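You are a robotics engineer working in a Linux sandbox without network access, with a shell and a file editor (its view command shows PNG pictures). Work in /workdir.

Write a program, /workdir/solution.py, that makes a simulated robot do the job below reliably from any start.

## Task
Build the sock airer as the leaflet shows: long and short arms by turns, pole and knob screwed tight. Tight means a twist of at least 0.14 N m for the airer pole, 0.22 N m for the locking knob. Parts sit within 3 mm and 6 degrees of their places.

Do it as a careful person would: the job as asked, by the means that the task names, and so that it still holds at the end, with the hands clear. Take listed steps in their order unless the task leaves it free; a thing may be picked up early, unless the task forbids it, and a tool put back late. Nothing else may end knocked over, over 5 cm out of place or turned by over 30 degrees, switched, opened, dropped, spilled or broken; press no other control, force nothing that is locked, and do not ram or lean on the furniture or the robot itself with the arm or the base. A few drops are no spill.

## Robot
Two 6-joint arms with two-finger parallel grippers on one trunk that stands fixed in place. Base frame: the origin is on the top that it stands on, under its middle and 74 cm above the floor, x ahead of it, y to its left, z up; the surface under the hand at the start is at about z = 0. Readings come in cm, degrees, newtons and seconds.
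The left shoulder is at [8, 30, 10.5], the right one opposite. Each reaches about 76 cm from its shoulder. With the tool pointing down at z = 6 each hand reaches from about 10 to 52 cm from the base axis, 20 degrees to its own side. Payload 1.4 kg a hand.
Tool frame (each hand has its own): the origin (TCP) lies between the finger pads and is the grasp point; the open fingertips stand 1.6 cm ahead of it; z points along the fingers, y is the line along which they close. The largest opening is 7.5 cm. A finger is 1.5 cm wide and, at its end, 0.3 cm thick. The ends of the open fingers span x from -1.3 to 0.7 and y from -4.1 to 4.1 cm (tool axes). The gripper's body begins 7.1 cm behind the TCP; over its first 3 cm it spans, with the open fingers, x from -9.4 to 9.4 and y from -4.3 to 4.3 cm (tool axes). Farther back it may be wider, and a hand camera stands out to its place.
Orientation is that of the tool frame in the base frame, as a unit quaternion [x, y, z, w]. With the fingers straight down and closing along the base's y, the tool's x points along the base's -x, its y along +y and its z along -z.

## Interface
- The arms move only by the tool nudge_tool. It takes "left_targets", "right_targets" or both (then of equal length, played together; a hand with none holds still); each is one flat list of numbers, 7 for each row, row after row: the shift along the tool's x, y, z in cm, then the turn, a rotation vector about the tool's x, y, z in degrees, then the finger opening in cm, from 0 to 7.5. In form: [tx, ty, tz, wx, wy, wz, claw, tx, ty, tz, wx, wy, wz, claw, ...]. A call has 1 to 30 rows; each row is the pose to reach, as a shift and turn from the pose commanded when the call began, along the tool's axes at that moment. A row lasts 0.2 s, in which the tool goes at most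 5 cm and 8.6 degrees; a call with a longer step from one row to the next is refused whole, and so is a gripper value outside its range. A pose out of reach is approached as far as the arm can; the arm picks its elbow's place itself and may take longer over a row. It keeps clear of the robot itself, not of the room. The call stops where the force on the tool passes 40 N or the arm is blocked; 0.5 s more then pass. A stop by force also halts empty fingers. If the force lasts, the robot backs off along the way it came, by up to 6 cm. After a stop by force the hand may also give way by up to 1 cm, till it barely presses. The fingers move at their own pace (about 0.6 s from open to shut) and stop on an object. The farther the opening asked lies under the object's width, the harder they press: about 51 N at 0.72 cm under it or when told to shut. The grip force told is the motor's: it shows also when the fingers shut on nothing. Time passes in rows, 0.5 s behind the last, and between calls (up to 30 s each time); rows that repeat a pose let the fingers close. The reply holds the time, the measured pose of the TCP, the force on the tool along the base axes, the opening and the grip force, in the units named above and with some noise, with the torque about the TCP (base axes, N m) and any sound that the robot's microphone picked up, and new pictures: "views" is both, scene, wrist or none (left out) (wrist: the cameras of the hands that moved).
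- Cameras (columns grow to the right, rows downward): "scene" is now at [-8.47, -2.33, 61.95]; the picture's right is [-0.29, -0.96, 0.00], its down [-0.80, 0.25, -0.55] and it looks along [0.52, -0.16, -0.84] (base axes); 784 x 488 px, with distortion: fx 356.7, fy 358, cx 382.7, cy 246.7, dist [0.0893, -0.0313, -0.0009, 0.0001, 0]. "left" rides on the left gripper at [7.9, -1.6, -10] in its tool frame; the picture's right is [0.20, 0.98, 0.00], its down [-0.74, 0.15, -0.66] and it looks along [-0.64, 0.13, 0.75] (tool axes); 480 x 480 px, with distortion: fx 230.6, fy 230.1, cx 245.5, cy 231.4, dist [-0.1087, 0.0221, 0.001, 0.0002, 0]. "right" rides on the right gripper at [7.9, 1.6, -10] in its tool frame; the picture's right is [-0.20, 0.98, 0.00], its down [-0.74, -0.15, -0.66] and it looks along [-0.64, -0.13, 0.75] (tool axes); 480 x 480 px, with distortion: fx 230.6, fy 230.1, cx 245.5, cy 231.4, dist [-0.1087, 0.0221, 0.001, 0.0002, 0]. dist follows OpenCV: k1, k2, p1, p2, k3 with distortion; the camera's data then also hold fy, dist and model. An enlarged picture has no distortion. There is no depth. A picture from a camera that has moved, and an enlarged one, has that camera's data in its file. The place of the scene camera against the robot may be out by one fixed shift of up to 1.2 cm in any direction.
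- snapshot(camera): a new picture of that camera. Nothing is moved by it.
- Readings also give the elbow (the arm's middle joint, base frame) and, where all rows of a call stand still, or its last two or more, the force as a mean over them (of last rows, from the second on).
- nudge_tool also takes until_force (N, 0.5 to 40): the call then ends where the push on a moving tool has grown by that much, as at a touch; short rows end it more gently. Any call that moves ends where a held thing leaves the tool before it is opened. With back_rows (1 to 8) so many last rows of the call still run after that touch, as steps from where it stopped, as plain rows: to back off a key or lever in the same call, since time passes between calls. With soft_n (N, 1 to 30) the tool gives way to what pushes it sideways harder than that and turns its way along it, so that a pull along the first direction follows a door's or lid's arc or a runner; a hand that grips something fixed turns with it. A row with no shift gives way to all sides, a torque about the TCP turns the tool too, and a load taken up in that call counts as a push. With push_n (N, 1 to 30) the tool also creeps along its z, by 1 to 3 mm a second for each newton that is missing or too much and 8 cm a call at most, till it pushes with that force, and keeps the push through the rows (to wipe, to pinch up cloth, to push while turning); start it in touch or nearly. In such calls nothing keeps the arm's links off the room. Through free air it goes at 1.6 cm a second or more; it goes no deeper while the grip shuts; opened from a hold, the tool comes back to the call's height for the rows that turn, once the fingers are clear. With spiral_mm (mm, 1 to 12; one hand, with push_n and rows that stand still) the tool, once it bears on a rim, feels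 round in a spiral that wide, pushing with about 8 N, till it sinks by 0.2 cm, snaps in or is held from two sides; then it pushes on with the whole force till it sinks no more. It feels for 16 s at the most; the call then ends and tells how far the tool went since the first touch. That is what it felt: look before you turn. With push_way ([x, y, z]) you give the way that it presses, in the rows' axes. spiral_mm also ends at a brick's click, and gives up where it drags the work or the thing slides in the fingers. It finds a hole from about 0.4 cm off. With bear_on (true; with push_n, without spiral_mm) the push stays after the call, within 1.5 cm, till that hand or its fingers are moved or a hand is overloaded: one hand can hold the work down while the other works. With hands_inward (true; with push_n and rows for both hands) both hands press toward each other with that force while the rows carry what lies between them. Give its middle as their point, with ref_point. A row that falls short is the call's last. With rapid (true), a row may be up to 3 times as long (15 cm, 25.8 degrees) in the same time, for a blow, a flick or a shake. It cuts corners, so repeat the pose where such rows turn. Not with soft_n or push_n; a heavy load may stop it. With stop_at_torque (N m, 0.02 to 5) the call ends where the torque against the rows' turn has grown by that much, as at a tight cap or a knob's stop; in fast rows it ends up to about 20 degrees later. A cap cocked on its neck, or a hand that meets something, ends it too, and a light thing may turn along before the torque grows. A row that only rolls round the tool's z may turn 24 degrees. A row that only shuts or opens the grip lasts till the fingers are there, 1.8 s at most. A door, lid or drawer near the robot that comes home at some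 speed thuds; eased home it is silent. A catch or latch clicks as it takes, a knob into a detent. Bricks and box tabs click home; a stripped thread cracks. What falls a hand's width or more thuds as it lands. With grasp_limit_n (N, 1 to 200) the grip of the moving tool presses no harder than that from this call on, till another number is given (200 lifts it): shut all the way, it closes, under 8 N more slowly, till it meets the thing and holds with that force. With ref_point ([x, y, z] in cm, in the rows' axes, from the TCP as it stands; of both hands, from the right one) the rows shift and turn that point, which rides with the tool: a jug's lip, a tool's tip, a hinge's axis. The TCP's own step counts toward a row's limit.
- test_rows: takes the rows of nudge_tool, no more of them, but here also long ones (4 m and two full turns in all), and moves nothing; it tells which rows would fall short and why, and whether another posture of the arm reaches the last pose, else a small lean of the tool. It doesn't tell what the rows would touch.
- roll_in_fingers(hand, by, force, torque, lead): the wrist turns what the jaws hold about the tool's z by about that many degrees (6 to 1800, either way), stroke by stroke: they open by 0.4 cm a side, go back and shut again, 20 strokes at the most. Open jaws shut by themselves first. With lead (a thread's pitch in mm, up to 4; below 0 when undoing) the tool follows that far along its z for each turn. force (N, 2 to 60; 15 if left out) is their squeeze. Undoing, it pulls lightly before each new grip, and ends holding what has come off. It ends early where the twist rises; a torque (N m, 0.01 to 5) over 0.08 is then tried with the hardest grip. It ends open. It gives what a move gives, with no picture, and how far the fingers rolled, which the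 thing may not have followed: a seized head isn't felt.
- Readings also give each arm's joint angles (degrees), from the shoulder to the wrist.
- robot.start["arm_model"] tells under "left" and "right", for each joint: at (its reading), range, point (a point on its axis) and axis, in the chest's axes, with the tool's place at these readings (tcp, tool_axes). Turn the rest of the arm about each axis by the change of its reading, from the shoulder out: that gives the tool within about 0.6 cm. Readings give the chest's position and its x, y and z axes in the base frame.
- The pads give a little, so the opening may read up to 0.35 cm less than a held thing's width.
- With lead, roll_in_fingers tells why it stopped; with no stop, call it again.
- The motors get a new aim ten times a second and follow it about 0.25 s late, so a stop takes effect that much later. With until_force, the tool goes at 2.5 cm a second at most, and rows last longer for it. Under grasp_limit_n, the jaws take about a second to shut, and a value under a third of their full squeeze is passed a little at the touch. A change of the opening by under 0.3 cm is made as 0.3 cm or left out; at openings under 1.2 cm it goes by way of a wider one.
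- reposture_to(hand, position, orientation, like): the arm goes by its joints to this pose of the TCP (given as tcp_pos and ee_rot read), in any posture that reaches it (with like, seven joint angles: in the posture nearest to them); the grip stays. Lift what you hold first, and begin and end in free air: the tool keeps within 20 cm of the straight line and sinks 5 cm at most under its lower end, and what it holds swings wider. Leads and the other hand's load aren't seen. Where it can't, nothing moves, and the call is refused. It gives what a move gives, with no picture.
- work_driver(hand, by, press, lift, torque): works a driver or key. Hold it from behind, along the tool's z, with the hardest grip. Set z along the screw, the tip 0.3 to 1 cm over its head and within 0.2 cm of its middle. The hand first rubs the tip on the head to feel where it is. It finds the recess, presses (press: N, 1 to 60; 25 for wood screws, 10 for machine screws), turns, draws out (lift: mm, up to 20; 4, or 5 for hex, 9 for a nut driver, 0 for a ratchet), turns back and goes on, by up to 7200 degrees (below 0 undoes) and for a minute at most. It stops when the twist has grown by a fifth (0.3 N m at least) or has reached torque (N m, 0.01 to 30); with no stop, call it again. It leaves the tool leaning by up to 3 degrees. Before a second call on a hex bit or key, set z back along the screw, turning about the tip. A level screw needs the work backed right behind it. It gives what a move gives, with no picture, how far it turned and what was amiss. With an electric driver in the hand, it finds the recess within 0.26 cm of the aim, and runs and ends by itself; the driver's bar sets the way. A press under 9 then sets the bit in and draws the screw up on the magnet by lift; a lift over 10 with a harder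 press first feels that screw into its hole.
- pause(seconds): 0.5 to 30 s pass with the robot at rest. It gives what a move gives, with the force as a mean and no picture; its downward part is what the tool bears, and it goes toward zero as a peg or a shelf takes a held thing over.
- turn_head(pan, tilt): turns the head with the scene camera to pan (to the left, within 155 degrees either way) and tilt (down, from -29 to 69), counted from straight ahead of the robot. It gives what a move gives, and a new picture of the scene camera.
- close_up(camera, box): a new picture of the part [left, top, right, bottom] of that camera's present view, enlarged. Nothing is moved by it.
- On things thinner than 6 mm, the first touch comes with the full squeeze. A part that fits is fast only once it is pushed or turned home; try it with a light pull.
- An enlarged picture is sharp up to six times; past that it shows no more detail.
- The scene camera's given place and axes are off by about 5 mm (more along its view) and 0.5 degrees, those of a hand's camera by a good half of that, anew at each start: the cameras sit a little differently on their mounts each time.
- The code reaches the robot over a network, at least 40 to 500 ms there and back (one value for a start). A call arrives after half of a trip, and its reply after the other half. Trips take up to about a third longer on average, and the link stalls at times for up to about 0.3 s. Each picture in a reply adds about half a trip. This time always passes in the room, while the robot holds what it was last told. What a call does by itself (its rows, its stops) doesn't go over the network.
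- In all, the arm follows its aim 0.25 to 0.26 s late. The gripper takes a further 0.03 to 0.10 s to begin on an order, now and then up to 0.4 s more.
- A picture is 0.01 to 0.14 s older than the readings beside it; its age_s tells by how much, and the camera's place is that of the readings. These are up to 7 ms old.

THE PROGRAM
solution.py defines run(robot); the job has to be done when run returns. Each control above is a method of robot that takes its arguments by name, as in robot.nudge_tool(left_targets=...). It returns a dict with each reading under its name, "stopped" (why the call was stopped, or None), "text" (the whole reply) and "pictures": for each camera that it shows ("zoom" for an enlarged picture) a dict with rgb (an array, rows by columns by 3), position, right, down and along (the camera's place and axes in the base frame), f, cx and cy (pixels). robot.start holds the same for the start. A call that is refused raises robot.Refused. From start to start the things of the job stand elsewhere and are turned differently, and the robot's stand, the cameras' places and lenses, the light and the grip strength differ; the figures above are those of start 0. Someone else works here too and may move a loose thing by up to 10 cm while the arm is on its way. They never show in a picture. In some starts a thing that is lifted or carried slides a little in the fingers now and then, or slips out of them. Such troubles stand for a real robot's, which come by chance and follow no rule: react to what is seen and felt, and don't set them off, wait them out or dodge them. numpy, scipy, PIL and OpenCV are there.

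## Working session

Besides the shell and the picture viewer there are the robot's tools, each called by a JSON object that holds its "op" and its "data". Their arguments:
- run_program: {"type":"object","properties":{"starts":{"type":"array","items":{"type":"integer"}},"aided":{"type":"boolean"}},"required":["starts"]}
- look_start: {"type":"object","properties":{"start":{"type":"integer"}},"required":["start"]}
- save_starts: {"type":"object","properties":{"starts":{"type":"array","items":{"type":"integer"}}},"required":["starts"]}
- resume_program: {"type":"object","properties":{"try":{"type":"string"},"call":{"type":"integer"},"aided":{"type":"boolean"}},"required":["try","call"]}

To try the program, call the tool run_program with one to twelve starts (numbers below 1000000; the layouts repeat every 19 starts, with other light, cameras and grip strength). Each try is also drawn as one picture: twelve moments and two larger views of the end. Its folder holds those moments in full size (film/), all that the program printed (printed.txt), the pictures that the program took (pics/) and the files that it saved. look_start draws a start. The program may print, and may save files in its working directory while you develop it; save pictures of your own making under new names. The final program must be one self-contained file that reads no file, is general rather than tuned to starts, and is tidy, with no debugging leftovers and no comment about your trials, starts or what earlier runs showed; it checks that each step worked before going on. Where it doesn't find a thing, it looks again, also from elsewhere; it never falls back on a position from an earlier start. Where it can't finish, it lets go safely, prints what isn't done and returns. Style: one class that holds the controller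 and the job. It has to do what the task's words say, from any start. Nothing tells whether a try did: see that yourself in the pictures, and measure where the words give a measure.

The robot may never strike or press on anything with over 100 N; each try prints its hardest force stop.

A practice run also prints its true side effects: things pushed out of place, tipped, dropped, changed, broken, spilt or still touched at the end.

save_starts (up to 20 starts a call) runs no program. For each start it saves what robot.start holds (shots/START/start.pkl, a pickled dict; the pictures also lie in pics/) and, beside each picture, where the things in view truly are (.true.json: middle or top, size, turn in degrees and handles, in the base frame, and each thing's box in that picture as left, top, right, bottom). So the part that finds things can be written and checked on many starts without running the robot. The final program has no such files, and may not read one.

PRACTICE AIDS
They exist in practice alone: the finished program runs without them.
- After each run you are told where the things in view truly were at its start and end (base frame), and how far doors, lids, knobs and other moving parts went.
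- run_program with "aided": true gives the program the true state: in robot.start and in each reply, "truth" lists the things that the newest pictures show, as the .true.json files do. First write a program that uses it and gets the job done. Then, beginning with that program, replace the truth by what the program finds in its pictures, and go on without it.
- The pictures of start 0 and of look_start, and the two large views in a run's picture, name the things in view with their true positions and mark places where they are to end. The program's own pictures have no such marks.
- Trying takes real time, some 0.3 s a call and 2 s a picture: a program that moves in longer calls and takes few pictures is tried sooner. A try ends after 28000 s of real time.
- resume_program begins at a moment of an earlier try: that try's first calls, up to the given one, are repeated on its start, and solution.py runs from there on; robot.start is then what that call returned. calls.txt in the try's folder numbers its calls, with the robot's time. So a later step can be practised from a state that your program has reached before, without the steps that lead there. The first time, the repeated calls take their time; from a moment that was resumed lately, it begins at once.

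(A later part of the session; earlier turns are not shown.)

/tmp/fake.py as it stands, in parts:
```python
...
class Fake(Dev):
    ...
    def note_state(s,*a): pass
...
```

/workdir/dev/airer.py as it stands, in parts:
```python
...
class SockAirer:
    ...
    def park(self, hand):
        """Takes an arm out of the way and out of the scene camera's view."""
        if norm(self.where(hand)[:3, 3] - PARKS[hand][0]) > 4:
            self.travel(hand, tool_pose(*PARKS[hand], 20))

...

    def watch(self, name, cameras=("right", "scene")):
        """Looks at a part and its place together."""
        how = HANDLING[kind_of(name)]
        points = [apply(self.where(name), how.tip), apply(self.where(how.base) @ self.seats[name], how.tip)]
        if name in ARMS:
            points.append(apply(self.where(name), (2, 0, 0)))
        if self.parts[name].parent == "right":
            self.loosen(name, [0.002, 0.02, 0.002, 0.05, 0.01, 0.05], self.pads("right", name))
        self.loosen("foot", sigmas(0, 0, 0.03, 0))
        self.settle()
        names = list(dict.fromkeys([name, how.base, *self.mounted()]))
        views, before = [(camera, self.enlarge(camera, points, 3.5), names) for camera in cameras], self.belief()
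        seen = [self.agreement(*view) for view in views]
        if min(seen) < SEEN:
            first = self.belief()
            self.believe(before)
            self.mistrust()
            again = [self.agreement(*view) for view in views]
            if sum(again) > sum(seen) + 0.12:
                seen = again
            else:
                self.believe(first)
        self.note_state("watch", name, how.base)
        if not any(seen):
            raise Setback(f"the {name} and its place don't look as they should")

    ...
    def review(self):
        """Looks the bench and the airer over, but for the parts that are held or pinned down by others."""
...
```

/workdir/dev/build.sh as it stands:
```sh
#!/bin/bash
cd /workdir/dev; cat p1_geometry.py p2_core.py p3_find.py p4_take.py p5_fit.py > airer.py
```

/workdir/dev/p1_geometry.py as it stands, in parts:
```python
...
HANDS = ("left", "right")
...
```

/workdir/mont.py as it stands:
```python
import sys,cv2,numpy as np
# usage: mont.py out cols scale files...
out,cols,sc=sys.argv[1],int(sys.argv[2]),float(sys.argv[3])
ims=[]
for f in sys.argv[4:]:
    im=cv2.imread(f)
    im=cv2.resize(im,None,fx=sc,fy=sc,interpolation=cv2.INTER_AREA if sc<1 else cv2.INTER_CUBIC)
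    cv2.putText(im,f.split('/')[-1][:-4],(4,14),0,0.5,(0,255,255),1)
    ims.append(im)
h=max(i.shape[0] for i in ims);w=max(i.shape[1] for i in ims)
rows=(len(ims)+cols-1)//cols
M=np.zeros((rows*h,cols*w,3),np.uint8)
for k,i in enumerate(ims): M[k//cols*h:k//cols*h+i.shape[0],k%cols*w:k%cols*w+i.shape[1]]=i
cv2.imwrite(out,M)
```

```bash
cd /workdir/dev; ./build.sh; cat dbg.py; cat /tmp/fake19.py; cat /tmp/a5.py; cat /tmp/a6.py; cat sol_drops.py sol_dev.py
```

```text
import os,json,pickle,traceback,sys
from airer import *
import rec
from rec import Rec
np.set_printoptions(linewidth=200,suppress=True)
class Dev(SockAirer):
    out='ov'; logf=None
    def log(s,*a):
        if s.robot.robot is None: print(*a); return
        if Dev.logf is None: Dev.logf=open('dev.txt','w')
        print(*a,file=Dev.logf,flush=True)
    def note(s,camera,picture,shares,surprise):
        n=s.robot.n
        if getattr(s,'quiet',0): return
        s.log(f'[{n}] fit {camera} x{picture["f"]/s.lenses[camera]["f"]:.1f}',' '.join(f'{k.replace(" ","")}:{v:.2f}' for k,v in shares.items() if v or k==next(iter(shares))),f'sur {surprise:.1f}')
        if s.robot.robot is not None and n<=s.robot.upto: return
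        im=picture['rgb'][:,:,::-1].copy()
        for k,name in enumerate(shares):
            pts,_=s.edges_of(name,camera,picture)
            for a in project(picture,apply(s.relation(name,camera+' camera')[0],pts)): cv2.circle(im,(int(a[0]*16),int(a[1]*16)),10,[(0,0,255),(0,255,0),(0,255,255)][min(k,2)],-1,cv2.LINE_AA,4)
        os.makedirs(s.out,exist_ok=True); f=f'{s.out}/{n:04d}.jpg'
        if getattr(s,'lastn',None)==n: s.k+=1; f=f'{s.out}/{n:04d}_{s.k}.jpg'
        else: s.k=0
        s.lastn=n; cv2.imwrite(f,im)
    def note_state(s,tag,name,rel):
        seat=s.seats.get(name) if rel else None
        h=rel if rel in HANDS else s.parts[name].parent if s.parts[name].parent in HANDS else 'right'; r=s.now
        m,g=s.relation(name,rel); sd=np.sqrt(np.diag(g@s.cov@g.T))
        if rel in HANDS:
            hold=s.arms[rel].hold; d=to_step(inv(hold.pose)@inv(m)); txt=f'{rel} dev {d[3:].round(2)} {np.degrees(d[:3]).round(1)}'
        elif seat is not None: txt=f'off {s.offset(name).round(2)} {np.degrees(to_step(inv(seat)@m)[:3]).round(1)}'
        else: txt=f'at {m[:3,3].round(2)}'
        s.log(f'[{s.robot.n}] {tag} {name} {txt} sd {sd[3:].max():.2f} F{r[h+"_contact_force"]} Tz {r[h+"_wrist_torque"][2]} o{r[h+"_opening"]} g{r[h+"_grip_force"]}',r['stopped'] or '',*[l for l in r['text'].split('\n') if 'sound' in l or 'hear' in l])
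    def show(s,name,rel=None):
        m,g=s.relation(name,rel); st=to_step(m); sd=np.sqrt(np.diag(g@s.cov@g.T))
        s.log(f'   {name}@{rel}',st[3:].round(2),np.degrees(st[:3]).round(1),'sd',sd[3:].round(3),np.degrees(sd[:3]).round(2))
    def truth(s,*names):
        for t in s.robot.snapshot(camera='scene').get('truth') or []:
            if any(n in t['name'] for n in names): s.log('   TRUE',t['name'],t['centre'],t['yaw'],t['tilt'],t['foot_top_z'])
    def checkpoint(s,tag):
        s.log(f'== checkpoint {tag} call {s.robot.n} t={s.now["time_s"]}')
        if s.robot.robot is None: return
        d={k:v for k,v in s.__dict__.items() if k not in('robot','shapes','holds','stances')}; d=dict(d,parts={n:SimpleNamespace(**{k:v for k,v in vars(p).items() if k!='shape'}) for n,p in s.parts.items()})
        pickle.dump((s.robot.n,d),open(f'ck_{tag.replace(" ","")}.pkl','wb'))
    @classmethod
    def restore(c,robot,run,tag,upto=0,replay=None):
        n,d=pickle.load(open(rec.folder(run)+f'/ck_{tag.replace(" ","")}.pkl','rb'))
        s=c.__new__(c); s.__dict__.update(d); s.shapes=make_shapes(); s.holds={k:make_holds(k) for k in HANDLING}
        if not hasattr(s,'done'):
            s.done={n for n in s.parts if s.parts[n].parent not in (None,*HANDS)}
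            for a in s.arms.values(): a.hold=None
        s.__dict__.setdefault('refuted',[])
        for hand,arm in s.arms.items():
            arm.__dict__.setdefault('barred',[])
            arm.unfolded = s.unfold(hand, arm.tool); arm.senses = np.sign(wrap(s.unfold(hand, s.forward(hand, arm.zero + 5)[0]) - arm.unfolded))
        for k,p in s.parts.items(): p.shape=s.shapes[kind_of(k)]
        if not hasattr(s,'first_cov'): s.first_cov=SockAirer(SimpleNamespace(start=rec.fill(rec.load(run)[0]))).first_cov
        s.stances=s.sample_stances()
        s.robot=Rec(robot,(replay or run) if upto else None,upto,n); return s
    def mount(s,name):
        s.checkpoint(name); s.cur=name; return super().mount(name)
    def pick(s,hand,name,hold):
        s.fresh=s.parts[name].parent is None
        s.log(f'-- pick {name} {hand} from {s.parts[name].parent}',s.desc(name),'hold',hold.pose[:3,3].round(1),f'tilt {180-lean(hold.pose):.0f}','proper'*hold.proper,'askew'*(not np.allclose(hold.pose,hold.approach))); return super().pick(hand,name,hold)
    def desc(s,name):
        m=s.where(name); return f'mid {apply(m,s.parts[name].shape.middle).round(1)} lean {lean(m):.0f} low {lowest(s.parts[name].shape,m):.1f} x {m[:3,0].round(2)}'
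    def identify(s,name,fallen,camera,picture):
        ok=super().identify(name,fallen,camera,picture)
        if fallen: s.log(f'-- identify {name} {camera}:',s.desc(name) if ok else None)
        return ok
    def weigh(s,name,guess,camera,picture,*a):
        s.quiet=True; r=super().weigh(name,guess,camera,picture,*a); s.quiet=False
        if r[0]>getattr(s,'bestev',{}).get(s.robot.n,0):
            s.bestev={s.robot.n:r[0]}; b=s.belief(); s.believe(tuple(copy(x) for x in r[1])); s.note(camera,picture,{name:r[0]},guess.rest); s.believe(b)
        return r
    def tint(s,name,*a):
        t=super().tint(name,*a)
        if not getattr(s,'quiet',0): s.log(f'   tint {name} {t:.2f}')
        return t
    def turn_over(s,name,camera,picture,share):
        s.quiet=True; r=super().turn_over(name,camera,picture,share); s.quiet=False
        s.note(camera,picture,{name:r},0); s.log(f'-- turn_over {name} {camera} {share:.2f} -> {r:.2f}',s.desc(name)); return r
    def make_room(s,name):
        s.log('-- make_room',name,s.desc(name)); return super().make_room(name)
    def stand(s,hand,name):
        r=super().stand(hand,name); s.log('-- stand',hand,name,r); return r
    def put_away(s,hand):
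        s.log('-- put_away',hand,s.held(hand)); return super().put_away(hand)
    def recover(s,afresh=False):
        s.log('== RECOVER',s.why); s.checkpoint(f'rec{s.robot.n}'); super().recover(afresh)
        if s.robot.start.get('truth') is not None:
            for t in s.robot.snapshot(camera='scene').get('truth') or []:
                if 'leaf' not in t['name'] and (t['tilt'] and t['tilt']>4 or kind_of(getattr(s,'cur','pole')) in t['name'] and (s.cur not in ARMS or t['foot_top_z'][0]<1 or 1.3<t['foot_top_z'][0]<16.4)): s.log('   TRUE',t['name'],t['centre'],t['yaw'],t['tilt'],t['foot_top_z'])
        s.log('   missing',[n for n in ORDER if n not in s.parts],'done',len(s.done))
    hazard=0; drops=0; early=0; fresh=False
    def play(s,hand,postures,grip=None,**o):
        name=s.held(hand)
        if name and s.hazard and s.drops>0 and len(postures)>2 and s.grips(hand) and not s.grips(OTHER[hand]):
            k=int(s.rng.exponential(1/s.hazard*(s.bias.get(kind_of(name),1))))+1
            if len(postures)>11 and s.fresh:
                s.fresh=False
                if s.rng.uniform()<s.early/s.bias.get(kind_of(name),1): k=int(s.rng.integers(4,11))
            if k<len(postures):
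                s.drops-=1; super().play(hand,postures[:k]); s.log(f'!! INJECT drop {name}',s.desc(name)); s.set_grip(hand,min(OPEN,s.arms[hand].hold.width+1.5))
                raise Setback('injected drop')
        return super().play(hand,postures,grip,**o)
    why=''
_init=Setback.__init__
def _i(e,*a): Dev.why=a[0]; _init(e,*a)
Setback.__init__=_i
def whole(s,drops=0,hazard=1/60,seed=None,bias={},early=0):
    import time,builtins; t=time.time(); c=time.process_time()
    s.drops,s.hazard,s.bias,s.early=drops,hazard,bias,early; s.rng=np.random.default_rng(seed if seed is not None else abs(hash(os.getcwd()))%99999)
    import airer
    def pr(*a):
        s.log('PRINT',*a)
        if 'is fitted' not in a[0]: builtins.print(*(x[:110] for x in a))
    airer.print=pr
    try: s.build(); s.finish()
    except Exception:
        print(traceback.format_exc()[-700:]); s.log(traceback.format_exc())
    s.checkpoint('end'); print(f'real {time.time()-t:.0f} cpu {time.process_time()-c:.0f}')
def resume(robot,cases,more=1,calls=400,**k):
    """cases: (run, tag); the one whose time matches is taken"""
    ts=[abs(pickle.load(open(rec.folder(r)+f'/ck_{t.replace(" ","")}.pkl','rb'))[1]['now']['time_s']-robot.start['time_s']) for r,t in cases]
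    r,t=cases[int(np.argmin(ts))]; s=Dev.restore(robot,r,t); s.robot.start=robot.start; print(r,t,min(ts))
    s.__dict__.pop('rng',None); goal=len(s.done)+more; n0=s.robot.n; mount=s.mount; first=[t.startswith('rec')]
    class Enough(BaseException): pass
    def m(name):
        if first[0]: first[0]=False; raise Setback('resumed')
        if len(s.done)>=goal or s.robot.n>n0+calls: raise Enough
        return mount(name)
    type(s).mount_=type(s).mount
    class D2(Dev):
        def mount(self,name): return m(name)
    s.__class__=D2
    try: whole(s,**k)
    except Enough: print('enough',sorted(s.done))
import sys; sys.path.insert(0,'/tmp')
from fake import *
import airer,json,glob; airer.print=lambda *a:None
def world(k):
    runs={0:"020_start0",**{(n%19):f"021_start{n}" for n in range(100,112)},**{(n%19):f"023_start{n}" for n in (112,113,114,115,116,117,118,119,123,126,127,130)}}
    if k in runs:
        s=Fake.restore(None,runs[k],'pole')
        if all(n in s.parts for n in ORDER): return s
    s=Fake.restore(None,runs.get(k,'020_start0'),'pole')
    T=json.load(open(glob.glob(f'/workdir/shots/{k}/pics/*scene.true.json')[0]))['things']; cnt={'long':0,'short':0}
    for t in T:
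        nm=t['name']; c=t['centre']
        if 'arm' in nm:
            kind=nm.split()[0]; cnt[kind]+=1; s.put(f'{kind} {cnt[kind]}',None,shift(c[0]-ARM_LENGTH[kind]/2,c[1],RACK_TOP))
        elif 'leaf' not in nm:
            kind='cover' if 'cover' in nm else nm.split()[-1]
            s.put(kind,None,upright((c[0],c[1],t['foot_top_z'][0]),t['yaw']*(kind=='hub')) if t["tilt"]<5 else shift(c[0],c[1],0)@laid(s.shapes[kind],turn("y",t["tilt"])))
    for kind in ARM_LENGTH:
        middle=np.mean([s.where(n) for n in ARMS if kind in n],0); s.put('rack '+kind,None,upright((*middle[:2,3],0)))
    s.put('board',None,upright((*s.where('pole')[:2,3],0))@shift(y=7.5))
    return s
def go(s):
    while len(s.done)<len(ORDER):
        n=s.next_part(); seq=[]; pick=Fake.pick.__get__(s); s.pick=lambda h,nm,ho:(seq.append(h[0].upper() if s.parts[nm].parent else h[0]),pick(h,nm,ho))
        t=time.time(); s.cur=n; s.minroom=99; s.rows=s.top=s.ncarry=0
        try: SockAirer.mount(s,n)
        except Setback as e: print('FAIL',n,e,seq); return
        print(f'{n[0]+n[-1]}:{"".join(seq)} {s.ncarry}r {time.time()-t:.0f}s',end=' | ',flush=True)
    s.finish(); print()
if __name__=='__main__':
    for k in map(int,sys.argv[1:]):
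        print(k,end=' ')
        go(world(k))
import sys; sys.path.insert(0,'/tmp')
from fall import *
import traceback
orig=Fake.route
def route(s,hand,end,opening):
    try: return orig(s,hand,end,opening)
    except Setback:
        g=s.gauge(hand); a=g(s.arms[hand].angles,opening); b=g(end,opening)
        print('ROUTE',[f.name for f in traceback.extract_stack()[-5:-1]],s.arms[hand].angles.round(),end.round(),'tcp',s.where(hand)[:3,3].round(),s.forward(hand,end)[0][:3,3].round(),'n',a.shape[1])
        for x in (a,b): print('   ',[(int(i),round(x[0,i],1)) for i in np.argsort(x[0])[:6]], x[1].min().round(1))
        raise
Fake.route=route
np.set_printoptions(legacy='1.25')
for a in sys.argv[1:]:
    name=a.replace('_',' '); trial(name,'020_start0',name,16)
import sys; sys.path.insert(0,'/tmp')
from fake import *
import airer; airer.print=lambda *a:None
def why(s,hand,goal,gaps,opening):
    w=(9,'')
    for back, up in ((0, 0), (8, 0), (3, 0), (0, 1.5), (4, 1.5)):
        angles, room = s.inverse(hand, s.away(hand, goal, back, up) if back + up else goal)
        things, bench = gaps(angles, opening)[:, :-6]
        w=min(w,((room-3)/10,f'room b{back} {angles.round()}'),(things[:20].min()+.1,f'finger b{back}'),(things[20:].min()-.2,f'body{20+things[20:].argmin()} b{back}'),(bench[20:].min()-.5,'bench'))
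    return w
def diag(s,name,P):
    for skews in ([(0,0)],[(0,z) for z in(-30,30)],[(x,0) for x in (-18,18)],[(x,z) for x in (-18,18) for z in (-30,30)]):
      out=[]
      for hand in HANDS:
        gaps=s.gauge(hand,[name],parked=True); best=(-99,'')
        for hold in s.holds[kind_of(name)]:
            if (P@hold.pose)[2,2]<-.5 and s.clears(hand,name,hold,P):
                for x,z in skews: best=max(best,why(s,hand,P@hold.pose@shift(z=hold.depth)@turn('x',x)@turn('z',z)@shift(z=-hold.depth),gaps,hold.gape))
        out.append(f'{hand} {best[0]:.1f} {best[1]}')
      print('   ',skews[-1],' | '.join(out))
if __name__=='__main__':
    s=Fake.restore(None,'035_start173','rec735'); P=shift(63.5,-59)@laid(s.shapes['knob'],turn('y',180)); s.put('knob',None,P); print('knob',bool(s.choose('knob',P)))
    s=Fake.restore(None,'035_start175','short 1'); print(s.desc('short 1')); diag(s,'short 1',s.where('short 1'))
    s=Fake.restore(None,'020_start0','short 3'); foot=s.where('foot')[:2,3]; print(foot)
    for r,rel,x in ((2,(-10,-12),(-1,-.2)),(1,(-16,-6),(1,.1)),(1,(-9,-12),(-1,.2)),(3,(-12,-8),(.9,.4))):
        P=upright((*(foot+rel),0),np.degrees(np.arctan2(x[1],x[0])))@laid(s.shapes['short'],tumbles('short')[r]); s.put('short 3',None,P); print(rel); diag(s,'short 3',P)
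import sys; sys.path.insert(0,'/workdir/dev')
from dbg import *
def run(robot): whole(Dev(Rec(robot)), drops=3, hazard=1/500, early=0.35, bias={'long':2,'short':2})
import sys; sys.path.insert(0,'/workdir/dev')
from dbg import *
def run(robot): whole(Dev(Rec(robot)))
```

```bash
cat /tmp/fake.py; cat /tmp/t4.py; cat /tmp/sub.py; cat /tmp/calls.py
```

```text
"""kinematic dry run: no pictures, looks always succeed"""
import sys,time; sys.path.insert(0,'/workdir/dev')
from dbg import *
class Fake(Dev):
    verbose=False
    def look(s,camera,names,*a,**k): return dict.fromkeys(names,1.0)
    def log(s,*a):
        if s.verbose and a[0].startswith('--'): print(*a)
    def note_state(s,*a): pass
    def checkpoint(s,*a): pass
    def play(s,hand,postures,grip=None,**o):
        arm=s.arms[hand]; prev=s.forward(hand,arm.angles)[0]
        for a in postures:
            m=s.forward(hand,a)[0]; st=to_step(inv(prev)@m); prev=m
            if norm(st[3:])>5 or np.degrees(norm(st[:3]))>8.6: print('ROW TOO LONG',norm(st[3:]),np.degrees(norm(st[:3])))
            s.minroom=min(getattr(s,'minroom',99),(a-arm.limits[:,0]).min(),(arm.limits[:,1]-a).min())
            if s.held(hand): s.top=max(getattr(s,'top',0),m[2,3]); s.ncarry=getattr(s,'ncarry',0)+1
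        arm.angles=np.array(postures[-1]); arm.read=prev; s.rows=getattr(s,'rows',0)+len(postures)
        return 'stop_at_torque' in o and s.offset(s.cur)[2]<0.03
    def twist(s): return 0.1 if s.offset(s.cur)[2]>0.02 else 0.7
    def set_grip(s,hand,opening,force=None):
        s.arms[hand].grip=opening; s.now[hand+'_opening']=opening or s.arms[hand].hold.width; s.now[hand+'_grip_force']=0 if opening else 40; return s.now[hand+'_opening']
    def mount(s,name):
        s.cur=name; t=time.time(); s.minroom=99; s.rows=s.top=s.ncarry=0; SockAirer.mount(s,name); print(f'{name}: {time.time()-t:.1f}s rows {s.rows}/{s.ncarry} room {s.minroom:.0f} top {s.top:.0f}',end=' | ')
    def recover(s): raise SystemExit(s.why)
    def build(s):
        for n in ORDER: s.mount(n)
if __name__=='__main__':
    import airer; airer.print=lambda *a:None
    for r in ('020_start0','020_start5','020_start13'):
        s=Fake.restore(None,r,'pole'); s.verbose=False; s.build(); print()
import sys; sys.path.insert(0,'/workdir/dev')
from dbg import *
Dev.out='/tmp/ov'
def at(run,tag,call):
    s=Dev.restore(None,run,tag); L=rec.load(run); pic=rec.fill(L[call])['pictures']['zoom']
    k=max(n for n in L if n<=call and L[n][0] in('nudge_tool','turn_head') and not isinstance(L[n][2],str)); s.take_readings(rec.fill(L[k])); s.robot.n=call
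    return s,pic
if __name__=='__main__':
  for cam,call in (('scene',172),('right',176)):
    s,pic=at('035_start172','long 4',call); s.put('hub',None,upright((23.9,-10.1,0),-14.5),sigmas(1,2,.3,.1))
    sh=s.fit(cam,pic,['hub']).get('hub',0); print(s.evidence('hub',cam,pic,sh)); r=s.turn_over('hub',cam,pic,sh); print(s.evidence('hub',cam,pic,r))
def sub(p,*pairs):
    p='/workdir/dev/'+p; s=open(p).read()
    for a,b in zip(pairs[::2],pairs[1::2]):
        assert s.count(a)==1,(p,a,s.count(a))
        s=s.replace(a,b)
    open(p,'w').write(s)
def method(p,name,text):
    import re
    p='/workdir/dev/'+p; s=open(p).read()
    m=re.search(r'^    def '+name+r'\(.*?(?=^    def |^    @|^    # ---|\Z)',s,re.S|re.M); assert m,name
    s=s[:m.start()]+(text.strip('\n')+'\n'+('\n' if m.end()<len(s) else '') if text else '')+s[m.end():]
    open(p,'w').write(s)
import sys; sys.path.insert(0,'/workdir/dev')
import rec,numpy as np
L=rec.load(sys.argv[1]); a,b=int(sys.argv[2]),int(sys.argv[3])
for n in range(a,b+1):
    if n not in L: continue
    name,kw,r,f=L[n]
    if isinstance(r,str): print(n,name,'REFUSED',r); continue
    if name!='nudge_tool': print(n,name,kw,list(f.values())[0].split('/')[-1] if f else ''); continue
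    h='left' if 'left_targets' in kw else 'right'; t=np.array(kw[h+'_targets']).reshape(-1,7)
    print(n,h[0],len(t),'rows',t[-1].round(1).tolist(),{k:v for k,v in kw.items() if 'targets' not in k} or '','tcp',r[h+'_tcp_pos'],'F',r[h+'_contact_force'],'o',r[h+'_opening'],'g',r[h+'_grip_force'],(r['stopped'] or '')[:150],*[l for l in r['text'].split('\n') if 'sound' in l or 'hear' in l])
```

```bash
cd /workdir/dev; (timeout 560 python /tmp/fake19.py 0 1 2 3 4 5 6 7 8 9 > /tmp/f1.txt 2>&1 &) ; timeout 560 python /tmp/fake19.py 10 11 12 13 14 15 16 17 18 > /tmp/f2.txt 2>&1; sleep 20; cat /tmp/f1.txt /tmp/f2.txt | sed -E 's/ [0-9]+r [0-9]+s//g' | cut -c1-200
```

```text
0 replay done
10 replay done
```

```bash
cd /workdir/dev; cat rec.py | head -80; cat /tmp/fall.py
```

```text
"""development only: record replies / replay them. log = {n: (name,kw,reply|refusal,picture files)}"""
import pickle,os,cv2,numpy as np,copy,glob
class Refused(Exception): pass
def strip(r):
    r=dict(r)
    if 'pictures' in r: r['pictures']={c:{k:v for k,v in p.items() if k!='rgb'} for c,p in r['pictures'].items()}
    return r
class Rec:
    def __init__(s,robot,replay=None,upto=0,n=0):
        s.robot=robot; s.Refused=robot.Refused if robot else Refused
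        s.old=load(replay) if replay else None; s.upto=upto; s.n=n
        s.f=open('log.pkl','wb') if robot else None
        if n: return
        if s.old: s.start=fill(s.old[0]); s.put(s.old[0])
        else: s.start=robot.start; s.put(s.entry('start',{},robot.start))
    def entry(s,name,kw,r):
        files={}
        for c,p in (r.get('pictures') or {}).items():
            os.makedirs('img',exist_ok=True)
            files[c]=os.path.abspath(f'img/{s.n:04d}_{c}.png'); cv2.imwrite(files[c],p['rgb'][:,:,::-1],[cv2.IMWRITE_PNG_COMPRESSION,1])
        return (name,kw,strip(r),files)
    def put(s,e):
        if s.f: pickle.dump((s.n,e),s.f); s.f.flush()
    def __getattr__(s,name):
        def call(**kw):
            s.n+=1
            if s.old and s.n<=s.upto:
                if s.n not in s.old: raise SystemExit('log ends')
                e=s.old[s.n]
                if e[0]!=name: raise SystemExit(f'replay diverges at {s.n}: {name} vs {e[0]}')
                s.put(e)
                if isinstance(e[2],str): raise s.Refused(e[2])
                return fill(e)
            if s.robot is None: raise SystemExit('replay done')
            try: r=getattr(s.robot,name)(**kw)
            except s.Refused as x:
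                s.put((name,kw,str(x),{})); raise
            s.put(s.entry(name,kw,r)); return r
        return call
def folder(run): return glob.glob(f'/workdir/runs/{int(run):03d}_*' if isinstance(run,int) else f'/workdir/runs/{run}')[0]
def load(run):
    L={}
    with open(folder(run)+'/log.pkl','rb') as f:
        while True:
            try: e=pickle.load(f)
            except EOFError: return L
            if len(e)==2: L[e[0]]=e[1]
            else: L[len(L)]=e
def fill(e):
    r=copy.deepcopy(e[2])
    for c,f in e[3].items(): r['pictures'][c]['rgb']=cv2.imread(f)[:,:,::-1].copy()
    return r
import sys; sys.path.insert(0,'/tmp')
from fake import *
import airer,copy as cp,collections; airer.print=lambda *a:None
def trial(name,run,tag,n,seed=0,verbose=False):
    rng=np.random.default_rng(seed); s0=Fake.restore(None,run,tag); s0.put('board',None,upright((48,-48,0)))
    for h in HANDS: s0.park(h)
    kind=kind_of(name); shape=s0.shapes[kind]; src=s0.where(name)[:2,3]; foot=s0.where('foot')[:2,3]
    things=cKDTree(np.vstack([apply(s0.where(k),p.shape.cloud) for k,p in s0.parts.items() if k!=name]))
    res=collections.Counter(); t0=time.time()
    for i in range(n):
        while True:
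            t=rng.uniform(); at=src+t*(foot-src)+rng.normal(size=2)*6; r=rng.integers(len(tumbles(kind)))
            if kind in ARM_LENGTH and rng.uniform()<.7: r=1+rng.integers(2)
            P=upright((*at,0),rng.uniform(0,360))@laid(shape,tumbles(kind)[r])
            if things.query(apply(P,shape.cloud))[0].min()>0.5: break
        s=cp.copy(s0); s.believe(s0.belief()); s.arms={h:cp.copy(a) for h,a in s0.arms.items()}; s.now=dict(s0.now); s.put(name,None,P); s.verbose=verbose; s.cur=name
        seq=[]; pick=s.pick; s.pick=lambda h,nm,ho:(seq.append(h[0].upper() if s.parts[nm].parent else h[0]),pick(h,nm,ho))
        s.find=lambda *a: (_ for _ in ()).throw(Setback('put away'))
        try: s.fetch(name); res[''.join(seq)]+=1
        except Setback as e: res['FAIL']+=1; print('   fail',name,'rest',r,'rel',(at-foot).round(0),'x',P[:2,0].round(1),'z',P[:2,2].round(1),''.join(seq),e)
    print(name,dict(res),f'{(time.time()-t0)/n:.1f}s each',flush=True)
if __name__=='__main__':
    for a in sys.argv[1:]:
        name=a.replace('_',' '); trial(name,'020_start0',name,16)
```

```bash
cd /workdir/dev; python - <<'E'
s=open('/tmp/fake.py').read()
if 'def watch' not in s:
    s=s.replace("    def note_state(s,*a): pass\n","    def note_state(s,*a): pass\n    def watch(s,*a,**k): pass\n    def review(s): [s.park(h) for h in HANDS]\n")
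open('/tmp/fake.py','w').write(s)
E
(timeout 560 python /tmp/fake19.py 0 1 2 3 4 5 6 7 8 9 > /tmp/f1.txt 2>&1 &) ; timeout 560 python /tmp/fake19.py 10 11 12 13 14 15 16 17 18 > /tmp/f2.txt 2>&1; sleep 30; cat /tmp/f1.txt /tmp/f2.txt | sed -E 's/ [0-9]+r [0-9]+s//g' | cut -c1-200
```

```text
0 pe:r | hb:lr | l4:r | l2:r | l3:r | l1:r | s1:r | s3:r | s4:r | s2:r | cr:r | kb:r | 
1 pe:r | hb:lr | l4:r | l1:r | l3:r | l2:r | s1:r | s2:r | s4:r | s3:r | cr:r | kb:r | 
2 pe:r | hb:r | l4:r | l1:r | l3:r | l2:r | s1:r | s2:r | s3:r | s4:r | cr:lr | kb:r | 
3 pe:r | hb:r | l4:r | l3:r | l1:r | l2:r | s1:r | s2:r | s4:r | s3:r | cr:r | kb:r | 
4 pe:r | hb:r | l4:r | l3:r | l2:r | l1:r | s1:r | s2:r | s4:r | s3:r | cr:r | kb:r | 
5 pe:r | hb:r | l4:r | l3:r | l2:r | l1:r | s1:r | s2:r | s3:r | s4:r | cr:r | kb:r | 
6 pe:r | hb:lr | l4:r | l3:r | l1:r | l2:r | s1:r | s2:r | s4:r | s3:r | cr:r | kb:r | 
7 pe:r | hb:r | l3:r | l1:r | l4:r | l2:r | s1:r | s4:r | s2:r | s3:r | cr:r | kb:r | 
8 pe:r | hb:r | l3:r | l4:r | l2:r | l1:r | s1:r | s2:r | s4:r | s3:r | cr:r | kb:r | 
9 pe:r | hb:r | l4:r | l3:r | l2:r | l1:r | s2:r | s1:r | s3:r | s4:r | cr:r | kb:r | 
10 pe:r | hb:r | l4:r | l2:r | l1:r | l3:r | s3:r | s1:r | s2:r | s4:r | cr:r | kb:r | 
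11 pe:r | hb:lr | l3:r | l1:r | l4:r | l2:r | s1:r | s2:r | s3:r | s4:r | cr:r | kb:r | 
12 pe:r | hb:r | l4:r | l3:r | l2:r | l1:r | s1:r | s3:r | s2:r | s4:r | cr:r | kb:r | 
13 pe:r | hb:r | l4:r | l3:r | l2:r | l1:r | s4:r | s3:r | s2:r | s1:r | cr:lr | kb:rr | 
14 pe:r | hb:r | l4:r | l2:r | l3:r | l1:r | s1:r | s2:r | s3:r | s4:r | cr:lr | kb:r | 
15 pe:r | hb:r | l4:r | l1:r | l2:r | l3:r | s1:r | s4:r | s3:r | s2:r | cr:r | kb:r | 
16 pe:r | hb:r | l4:r | l3:r | l1:r | l2:r | s1:r | s4:r | s2:r | s3:r | cr:r | kb:rr | 
17 pe:r | hb:r | l4:r | l3:r | l1:r | l2:r | s1:r | s2:r | s3:r | s4:r | cr:r | kb:r | 
18 pe:r | hb:lr | l4:r | l3:r | l1:r | l2:r | s1:r | s2:r | s3:r | s4:r | cr:r | kb:rLr | 
```

```bash
cd /workdir/dev; (timeout 570 python /tmp/a5.py short_3 pole hub > /tmp/f1.txt 2>&1 &) ; timeout 570 python /tmp/a5.py short_1 knob cover > /tmp/f2.txt 2>&1; cat /tmp/f1.txt /tmp/f2.txt | cut -c1-180
```

```text
   fail short 3 rest 0 rel [  1. -16.] x [ 0.4 -0.9] z [ 0.1 -0.2] r put away
   fail short 3 rest 2 rel [-21. -15.] x [-0.1  1. ] z [-1.  -0.1]  neither hand can take the short 3
short 3 {'FAIL': 2, 'rLr': 12, 'rr': 1, 'r': 1} 7.6s each
   fail pole rest 1 rel [ 24. -40.] x [0. 0.] z [0.6 0.8] r put away
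pole {'r': 13, 'rLr': 1, 'FAIL': 1, 'rr': 1} 2.1s each
   fail hub rest 2 rel [-13.  18.] x [-0.  0.] z [-0.4  0.9] l put away
   fail hub rest 2 rel [-21.  11.] x [0. 0.] z [0.8 0.5] l put away
hub {'r': 6, 'FAIL': 2, 'lR': 6, 'rLr': 2} 4.1s each
   fail short 1 rest 0 rel [-9. -9.] x [-0.7  0.7] z [-0.1  0.1] r put away
   fail short 1 rest 2 rel [-21. -12.] x [-0.1  1. ] z [-1.  -0.1]  neither hand can take the short 1
short 1 {'rr': 1, 'rLr': 12, 'FAIL': 2, 'r': 1} 7.7s each
   fail knob rest 3 rel [10. -8.] x [-0.3 -0.1] z [-0.9 -0.4] r put away
knob {'r': 4, 'rLr': 8, 'lr': 1, 'rr': 2, 'FAIL': 1} 5.7s each
cover {'lr': 2, 'lR': 10, 'r': 4} 3.2s each
```

```bash
cd /workdir/runs/035_start168; grep -E "^(--|!!|==|PRINT|   TRUE|   missing)" dev.txt | grep -v -E "None$" | grep -v "checkpoint rec" | cut -c1-170 | sed -n 1,120p | tail -75
```

```text
-- pick hub right from None mid [42.  14.   1.6] lean 0 low 0.0 x [ 0.96 -0.27 -0.  ] hold [-0.2 -0.2  2.3] tilt 30 proper
!! INJECT drop hub mid [43.5  5.4 12.4] lean 1 low 10.8 x [ 0.92 -0.39  0.  ]
PRINT Setback: injected drop.
== RECOVER injected drop
-- turn_over long 4 scene 0.73 -> 0.93 mid [29.  -6.2  2.8] lean 1 low 0.9 x [ 1.   -0.    0.01]
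-- turn_over short 2 scene 0.00 -> 0.96 mid [ 26.2 -64.3   2.9] lean 0 low 1.0 x [1.   0.02 0.  ]
-- turn_over hub scene 0.92 -> 0.92 mid [44.7  6.3  1.6] lean 0 low 0.0 x [0.94 0.35 0.  ]
-- identify hub scene: mid [44.7  6.3  1.6] lean 0 low 0.0 x [0.94 0.35 0.  ]
   TRUE airer hub [45.2, 6.8, 1.6] 111.0 0 [0.0, 3.2]
   TRUE hub cover [42.6, -13.9, 0.7] 1.0 0 [0.0, 1.3]
   missing [] done 1
== checkpoint hub call 253 t=424.5
-- pick hub right from None mid [44.7  6.3  1.6] lean 0 low 0.0 x [0.94 0.35 0.  ] hold [-0.2 -0.2  2.3] tilt 30 proper
PRINT The hub is fitted.
== checkpoint long 4 call 284 t=495.4
-- pick long 4 right from None mid [29.  -6.2  2.8] lean 1 low 0.9 x [1.   0.   0.01] hold [ 4.5  0.  -0.1] tilt 30 proper
PRINT The long 4 is fitted.
== checkpoint long 3 call 318 t=542.4
-- pick long 3 right from None mid [28.8 -1.8  3.1] lean 0 low 1.2 x [1. 0. 0.] hold [ 4.5  0.  -0.1] tilt 30 proper
PRINT The long 3 is fitted.
== checkpoint long 2 call 347 t=585.3
-- pick long 2 right from None mid [28.8  2.6  3. ] lean 0 low 1.1 x [1. 0. 0.] hold [ 4.5  0.  -0.1] tilt 30 proper
PRINT The long 2 is fitted.
== checkpoint long 1 call 376 t=629.8
-- pick long 1 right from None mid [28.8  7.   3.1] lean 0 low 1.2 x [1. 0. 0.] hold [ 4.5  0.  -0.1] tilt 30 proper
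PRINT The long 1 is fitted.
== checkpoint short 1 call 404 t=672.3
-- pick short 1 right from None mid [ 27.3 -51.    2.9] lean 0 low 1.0 x [ 1.  0. -0.] hold [ 4.5  0.  -0.1] tilt 30 proper
PRINT The short 1 is fitted.
== checkpoint short 4 call 432 t=714.2
-- pick short 4 right from None mid [ 27.3 -55.4   3. ] lean 0 low 1.1 x [1. 0. 0.] hold [ 4.5  0.  -0.1] tilt 30 proper
PRINT The short 4 is fitted.
== checkpoint short 3 call 462 t=759.6
-- pick short 3 right from None mid [ 26.7 -59.9   2.9] lean 0 low 1.0 x [ 1.   -0.01  0.  ] hold [ 4.5  0.  -0.1] tilt 30 proper
PRINT The short 3 is fitted.
== checkpoint short 2 call 491 t=805.7
-- pick short 2 right from None mid [ 26.4 -64.3   2.9] lean 0 low 1.0 x [ 1.    0.02 -0.  ] hold [ 4.5  0.  -0.1] tilt 30 proper
PRINT Setback: the right hand missed the short 2.
== RECOVER the right hand missed the short 2
   missing [] done 9
== checkpoint short 2 call 521 t=831.6
-- pick short 2 right from None mid [ 26.3 -64.2   3. ] lean 0 low 1.1 x [ 1.    0.02 -0.  ] hold [ 4.5  0.  -0.1] tilt 30 proper
PRINT Setback: the right hand missed the short 2.
== RECOVER the right hand missed the short 2
   missing [] done 9
== checkpoint short 2 call 548 t=870.5
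-- pick short 2 right from None mid [ 26.3 -64.2   3. ] lean 0 low 1.1 x [ 1.    0.02 -0.  ] hold [ 4.5  0.  -0.1] tilt 30 proper
PRINT Setback: the right hand missed the short 2.
== RECOVER the right hand missed the short 2
   missing [] done 9
== checkpoint short 2 call 577 t=904.1
-- pick short 2 right from None mid [ 26.3 -64.2   2.9] lean 0 low 1.1 x [ 1.    0.02 -0.  ] hold [ 4.5  0.  -0.1] tilt 30 proper
PRINT Setback: the right hand missed the short 2.
== RECOVER the right hand missed the short 2
   missing [] done 9
== checkpoint short 2 call 605 t=935.2
-- pick short 2 right from None mid [ 26.3 -64.2   2.9] lean 0 low 1.1 x [ 1.    0.02 -0.  ] hold [ 4.5  0.  -0.1] tilt 30 proper
PRINT The short 2 is fitted.
== checkpoint cover call 657 t=1002.4
-- pick cover right from None mid [ 42.2 -14.4   0.6] lean 0 low -0.0 x [ 1. -0.  0.] hold [-0.4  0.4  2.1] tilt 35 proper
PRINT The cover is fitted.
== checkpoint knob call 688 t=1060.1
-- pick knob right from None mid [ 38.3 -41.1   1.6] lean 0 low 0.0 x [ 0.96  0.29 -0.  ] hold [-0.6 -0.3  2.8] tilt 50 
PRINT Setback: the right arm was stopped in row 3 (right hand): the force on the tool passed its limit at 41 N (the readings are from after the stop); the commanded pose 
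== RECOVER the right arm was stopped in row 3 (right hand): the force on the tool passed its limit at 41 N (the readings are from after the stop); the commanded pose is n
   TRUE locking knob [38.8, -40.6, 1.6] 152.0 0 [0.0, 3.1]
   missing [] done 11
== checkpoint knob call 709 t=1088.2
-- pick knob right from None mid [ 38.4 -41.1   1.5] lean 0 low -0.0 x [0.96 0.29 0.  ] hold [-0.6 -0.3  2.8] tilt 50 
-- stand right knob True
-- pick knob right from None mid [ 28.4 -43.3   1.6] lean 0 low 0.0 x [ 1.   -0.03  0.  ] hold [-0.4 -0.4  2.9] tilt 40 proper
PRINT The knob took a twist of 0.47 N m.
PRINT The knob is fitted.
PRINT The airer is built.
== checkpoint end call 895 t=1470.7
```

```bash
cd /workdir/runs/035_start168; awk '/checkpoint short 2 call 491/,/checkpoint short 2 call 521/' dev.txt | cut -c1-190 | head -14; echo ...;  awk '/checkpoint short 2 call 521/,/checkpoint cover call/' dev.txt | grep -E "\] (at|shut|held) " | cut -c1-190; python /tmp/calls.py 035_start168 492 501 | cut -c1-220;  awk '/checkpoint knob call 688/,/checkpoint knob call 709/' dev.txt | cut -c1-190 | head -12; python /tmp/calls.py 035_start168 689 698 | cut -c1-240
```

```text
== checkpoint short 2 call 491 t=805.7
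-- pick short 2 right from None mid [ 26.4 -64.3   2.9] lean 0 low 1.0 x [ 1.    0.02 -0.  ] hold [ 4.5  0.  -0.1] tilt 30 proper
[493] fit right x3.2 short2:0.95 sur 2.5
[495] fit right x2.7 short2:0.90 sur 1.6
[498] at short 2 right dev [ 0.03 -0.01  0.09] [ 0.2 -0.2 -0. ] sd 0.07 F[1.9, -5.8, 0.7] Tz -0.01 o2.62 g0.1 
PRINT Setback: the right hand missed the short 2.
== RECOVER the right hand missed the short 2
== checkpoint rec499 call 499 t=820.9
[505] fit scene x5.3 foot:0.97 sur 0.4
[507] fit scene x5.5 hub:0.80 pole:0.78 long1:0.99 long2:1.00 long3:1.00 long4:0.95 short1:0.89 short3:0.94 short4:0.95 sur 3.9
[509] fit scene x6.0 long1:0.88 sur 1.7
[510] fit scene x5.6 long2:0.72 sur 1.2
[511] fit scene x5.0 long2:0.97 sur 1.5
[512] fit scene x6.0 long3:0.99 sur 0.5
...
[526] at short 2 right dev [-0.02 -0.05  0.02] [ 0.  -0.2  0.2] sd 0.09 F[-1.9, 5.4, -2.1] Tz 0.04 o2.58 g0.1 
[555] at short 2 right dev [ 0.09  0.01 -0.07] [0.2 0.2 0.2] sd 0.12 F[1.0, -5.0, -0.4] Tz -0.06 o2.56 g0.1 
[582] at short 2 right dev [-0.04  0.02  0.01] [-0.1 -0.3  0.3] sd 0.14 F[-0.1, -0.7, -0.1] Tz -0.01 o2.56 g0.0 
[610] at short 2 right dev [-0.11  0.    0.08] [-0.2 -0.3  0.3] sd 0.15 F[-3.0, 7.2, -1.0] Tz 0.04 o2.56 g0.1 
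[611] shut short 2 right dev [-0.08 -0.04  0.04] [-0.2 -0.4  0.3] sd 0.16 F[1.3, -1.3, 2.6] Tz -0.04 o0.82 g37.7 
[613] held short 2 right dev [-0.09 -0.    0.03] [-0.1  0.4  0.1] sd 0.10 F[0.5, 0.5, -2.2] Tz -0.07 o0.82 g37.8 
[615] held short 2 right dev [-0.1  -0.01  0.02] [-0.2  0.4  0.2] sd 0.10 F[3.0, -0.6, 3.1] Tz 0.05 o0.82 g38.3 
492 r 14 rows [-14.8, -26.3, 20.1, -29.8, 10.3, -52.7, 2.6]  tcp [22.68, -63.16, 11.31] F [-1.3, 4.5, -1.6] o 2.62 g 0.0 
493 close_up {'camera': 'right', 'box': [201, 74, 281, 212]} 0493_zoom.png
494 r 6 rows [-0.1, 0.1, 5.2, -1.2, -0.2, 0.5, 2.6]  tcp [25.55, -62.76, 7.0] F [-1.7, 5.1, -0.5] o 2.62 g 0.0 
495 close_up {'camera': 'right', 'box': [181, 76, 275, 243]} 0495_zoom.png
496 r 4 rows [0.2, -0.3, 2.9, -0.1, 0.2, -0.1, 2.6]  tcp [26.76, -62.89, 4.51] F [-1.1, 1.0, 1.6] o 2.62 g 0.0 
497 r 1 rows [0.0, 0.0, 0.2, -0.0, 0.4, 0.1, 2.6]  tcp [26.88, -62.94, 4.17] F [-2.0, 4.5, 1.1] o 2.62 g 0.0 
498 r 1 rows [-0.0, 0.1, -0.2, 0.3, 0.0, 0.1, 2.6]  tcp [26.85, -62.88, 4.23] F [1.9, -5.8, 0.7] o 2.62 g 0.1 
499 r 1 rows [0, 0, 0, 0, 0, 0, 0] {'grasp_limit_n': 40} tcp [26.86, -62.8, 4.22] F [1.5, -5.1, -0.7] o 1.87 g 40.4 
500 l 1 rows [0.0, 0.0, 0.0, 0.0, 0.0, 0.0, 4.2]  tcp [33.03, 37.3, 18.79] F [-0.2, -0.7, 0.6] o 4.19 g 0.1 
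501 l 1 rows [-0.0, 0.0, 0.0, -0.0, -0.0, -0.0, 4.2]  tcp [33.03, 37.3, 18.79] F [0.4, -0.9, 0.8] o 4.19 g 0.0 
== checkpoint knob call 688 t=1060.1
-- pick knob right from None mid [ 38.3 -41.1   1.6] lean 0 low 0.0 x [ 0.96  0.29 -0.  ] hold [-0.6 -0.3  2.8] tilt 50 
[691] fit right x5.7 knob:0.96 sur 0.9
[693] fit right x4.9 knob:0.90 sur 1.0
PRINT Setback: the right arm was stopped in row 3 (right hand): the force on the tool passed its limit at 41 N (the readings are from after the stop); the commanded pose is now the measured 
== RECOVER the right arm was stopped in row 3 (right hand): the force on the tool passed its limit at 41 N (the readings are from after the stop); the commanded pose is now the measured one
== checkpoint rec696 call 696 t=1077.4
[702] fit scene x5.3 foot:0.98 sur 0.4
[704] fit scene x5.5 hub:0.80 pole:0.86 long1:1.00 long2:0.98 long3:1.00 long4:0.99 short1:0.98 short2:0.98 short3:0.99 short4:0.84 sur 5.0
[706] fit scene x6.0 cover:0.88 sur 0.7
[707] fit scene x6.1 knob:1.00 sur 0.3
   TRUE locking knob [38.8, -40.6, 1.6] 152.0 0 [0.0, 3.1]
689 r 1 rows [0.0, 0.0, 0.0, 0.0, 0.0, 0.0, 5.0]  tcp [30.35, -27.23, 25.08] F [-0.2, -0.8, -1.9] o 5.06 g 0.1 
690 r 16 rows [1.7, -17.3, 17.6, -39.2, -13.0, -40.3, 5.0]  tcp [34.21, -45.05, 8.82] F [1.5, -2.0, 0.6] o 5.06 g 0.1 
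691 close_up {'camera': 'right', 'box': [201, 107, 281, 187]} 0691_zoom.png
692 r 7 rows [0.4, -0.4, 5.5, -0.8, -0.3, -0.3, 5.0]  tcp [37.24, -42.43, 4.82] F [2.3, -4.4, 0.1] o 5.06 g 0.0 
693 close_up {'camera': 'right', 'box': [199, 130, 294, 224]} 0693_zoom.png
694 r 4 rows [0.0, 0.1, 2.9, -0.3, 0.1, 0.2, 5.0]  tcp [37.97, -41.95, 2.62] F [-3.6, -2.6, 15.2] o 5.06 g 0.1 
695 r 3 rows [-1.1, 0.5, 0.9, -2.0, -4.9, -0.1, 5.0]  tcp [37.88, -41.72, 2.3] F [-4.3, -7.5, 26.4] o 5.06 g 0.1 
696 r 3 rows [-1.0, 0.3, 0.8, -1.4, -5.0, -0.6, 5.0]  tcp [37.32, -42.38, 1.87] F [-1.5, 1.2, 11.6] o 5.06 g 0.2 stopped in row 3 (right hand): the force on the tool passed its limit at 41 N (the readings are from after the stop); the comma
697 l 1 rows [0.0, 0.0, 0.0, 0.0, 0.0, 0.0, 4.2]  tcp [33.03, 37.3, 18.79] F [0.4, -0.2, 0.6] o 4.19 g 0.0 
698 l 1 rows [-0.0, 0.0, 0.0, -0.0, -0.0, -0.0, 4.2]  tcp [33.03, 37.3, 18.79] F [-0.2, -0.2, -0.1] o 4.19 g 0.0 
```

```bash
cd /workdir/runs/035_start168; ls img | sed -n '1,400p' | awk -F_ '$1>=488 && $1<=530' | tr '\n' ' '; python /workdir/mont.py /tmp/m.png 4 0.7 ov/0493.jpg ov/0495.jpg ov/0691.jpg ov/0693.jpg; python /tmp/calls.py 035_start168 522 611 | grep "grasp_limit" | cut -c1-200
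```

```text
0490_zoom.png 0491_zoom.png 0493_zoom.png 0495_zoom.png 0505_zoom.png 0506_scene.png 0507_zoom.png 0508_scene.png 0509_zoom.png 0510_zoom.png 0511_zoom.png 0512_zoom.png 0513_zoom.png 0514_zoom.png 0515_zoom.png 0516_zoom.png 0517_zoom.png 0518_zoom.png 0519_zoom.png 0520_scene.png 0521_scene.png 0523_zoom.png 0525_zoom.png 527 r 1 rows [0, 0, 0, 0, 0, 0, 0] {'grasp_limit_n': 40} tcp [26.88, -62.8, 4.27] F [-0.1, -4.5, 4.2] o 1.86 g 40.6 
556 r 1 rows [0, 0, 0, 0, 0, 0, 0] {'grasp_limit_n': 40} tcp [26.69, -62.86, 4.33] F [2.4, -5.7, -0.8] o 1.86 g 40.9 
583 r 1 rows [0, 0, 0, 0, 0, 0, 0] {'grasp_limit_n': 40} tcp [26.87, -62.79, 4.29] F [-0.3, -3.5, 3.5] o 1.86 g 40.4 
611 r 1 rows [0, 0, 0, 0, 0, 0, 0] {'grasp_limit_n': 40} tcp [26.87, -62.87, 4.37] F [1.3, -1.3, 2.6] o 0.82 g 37.7 
```

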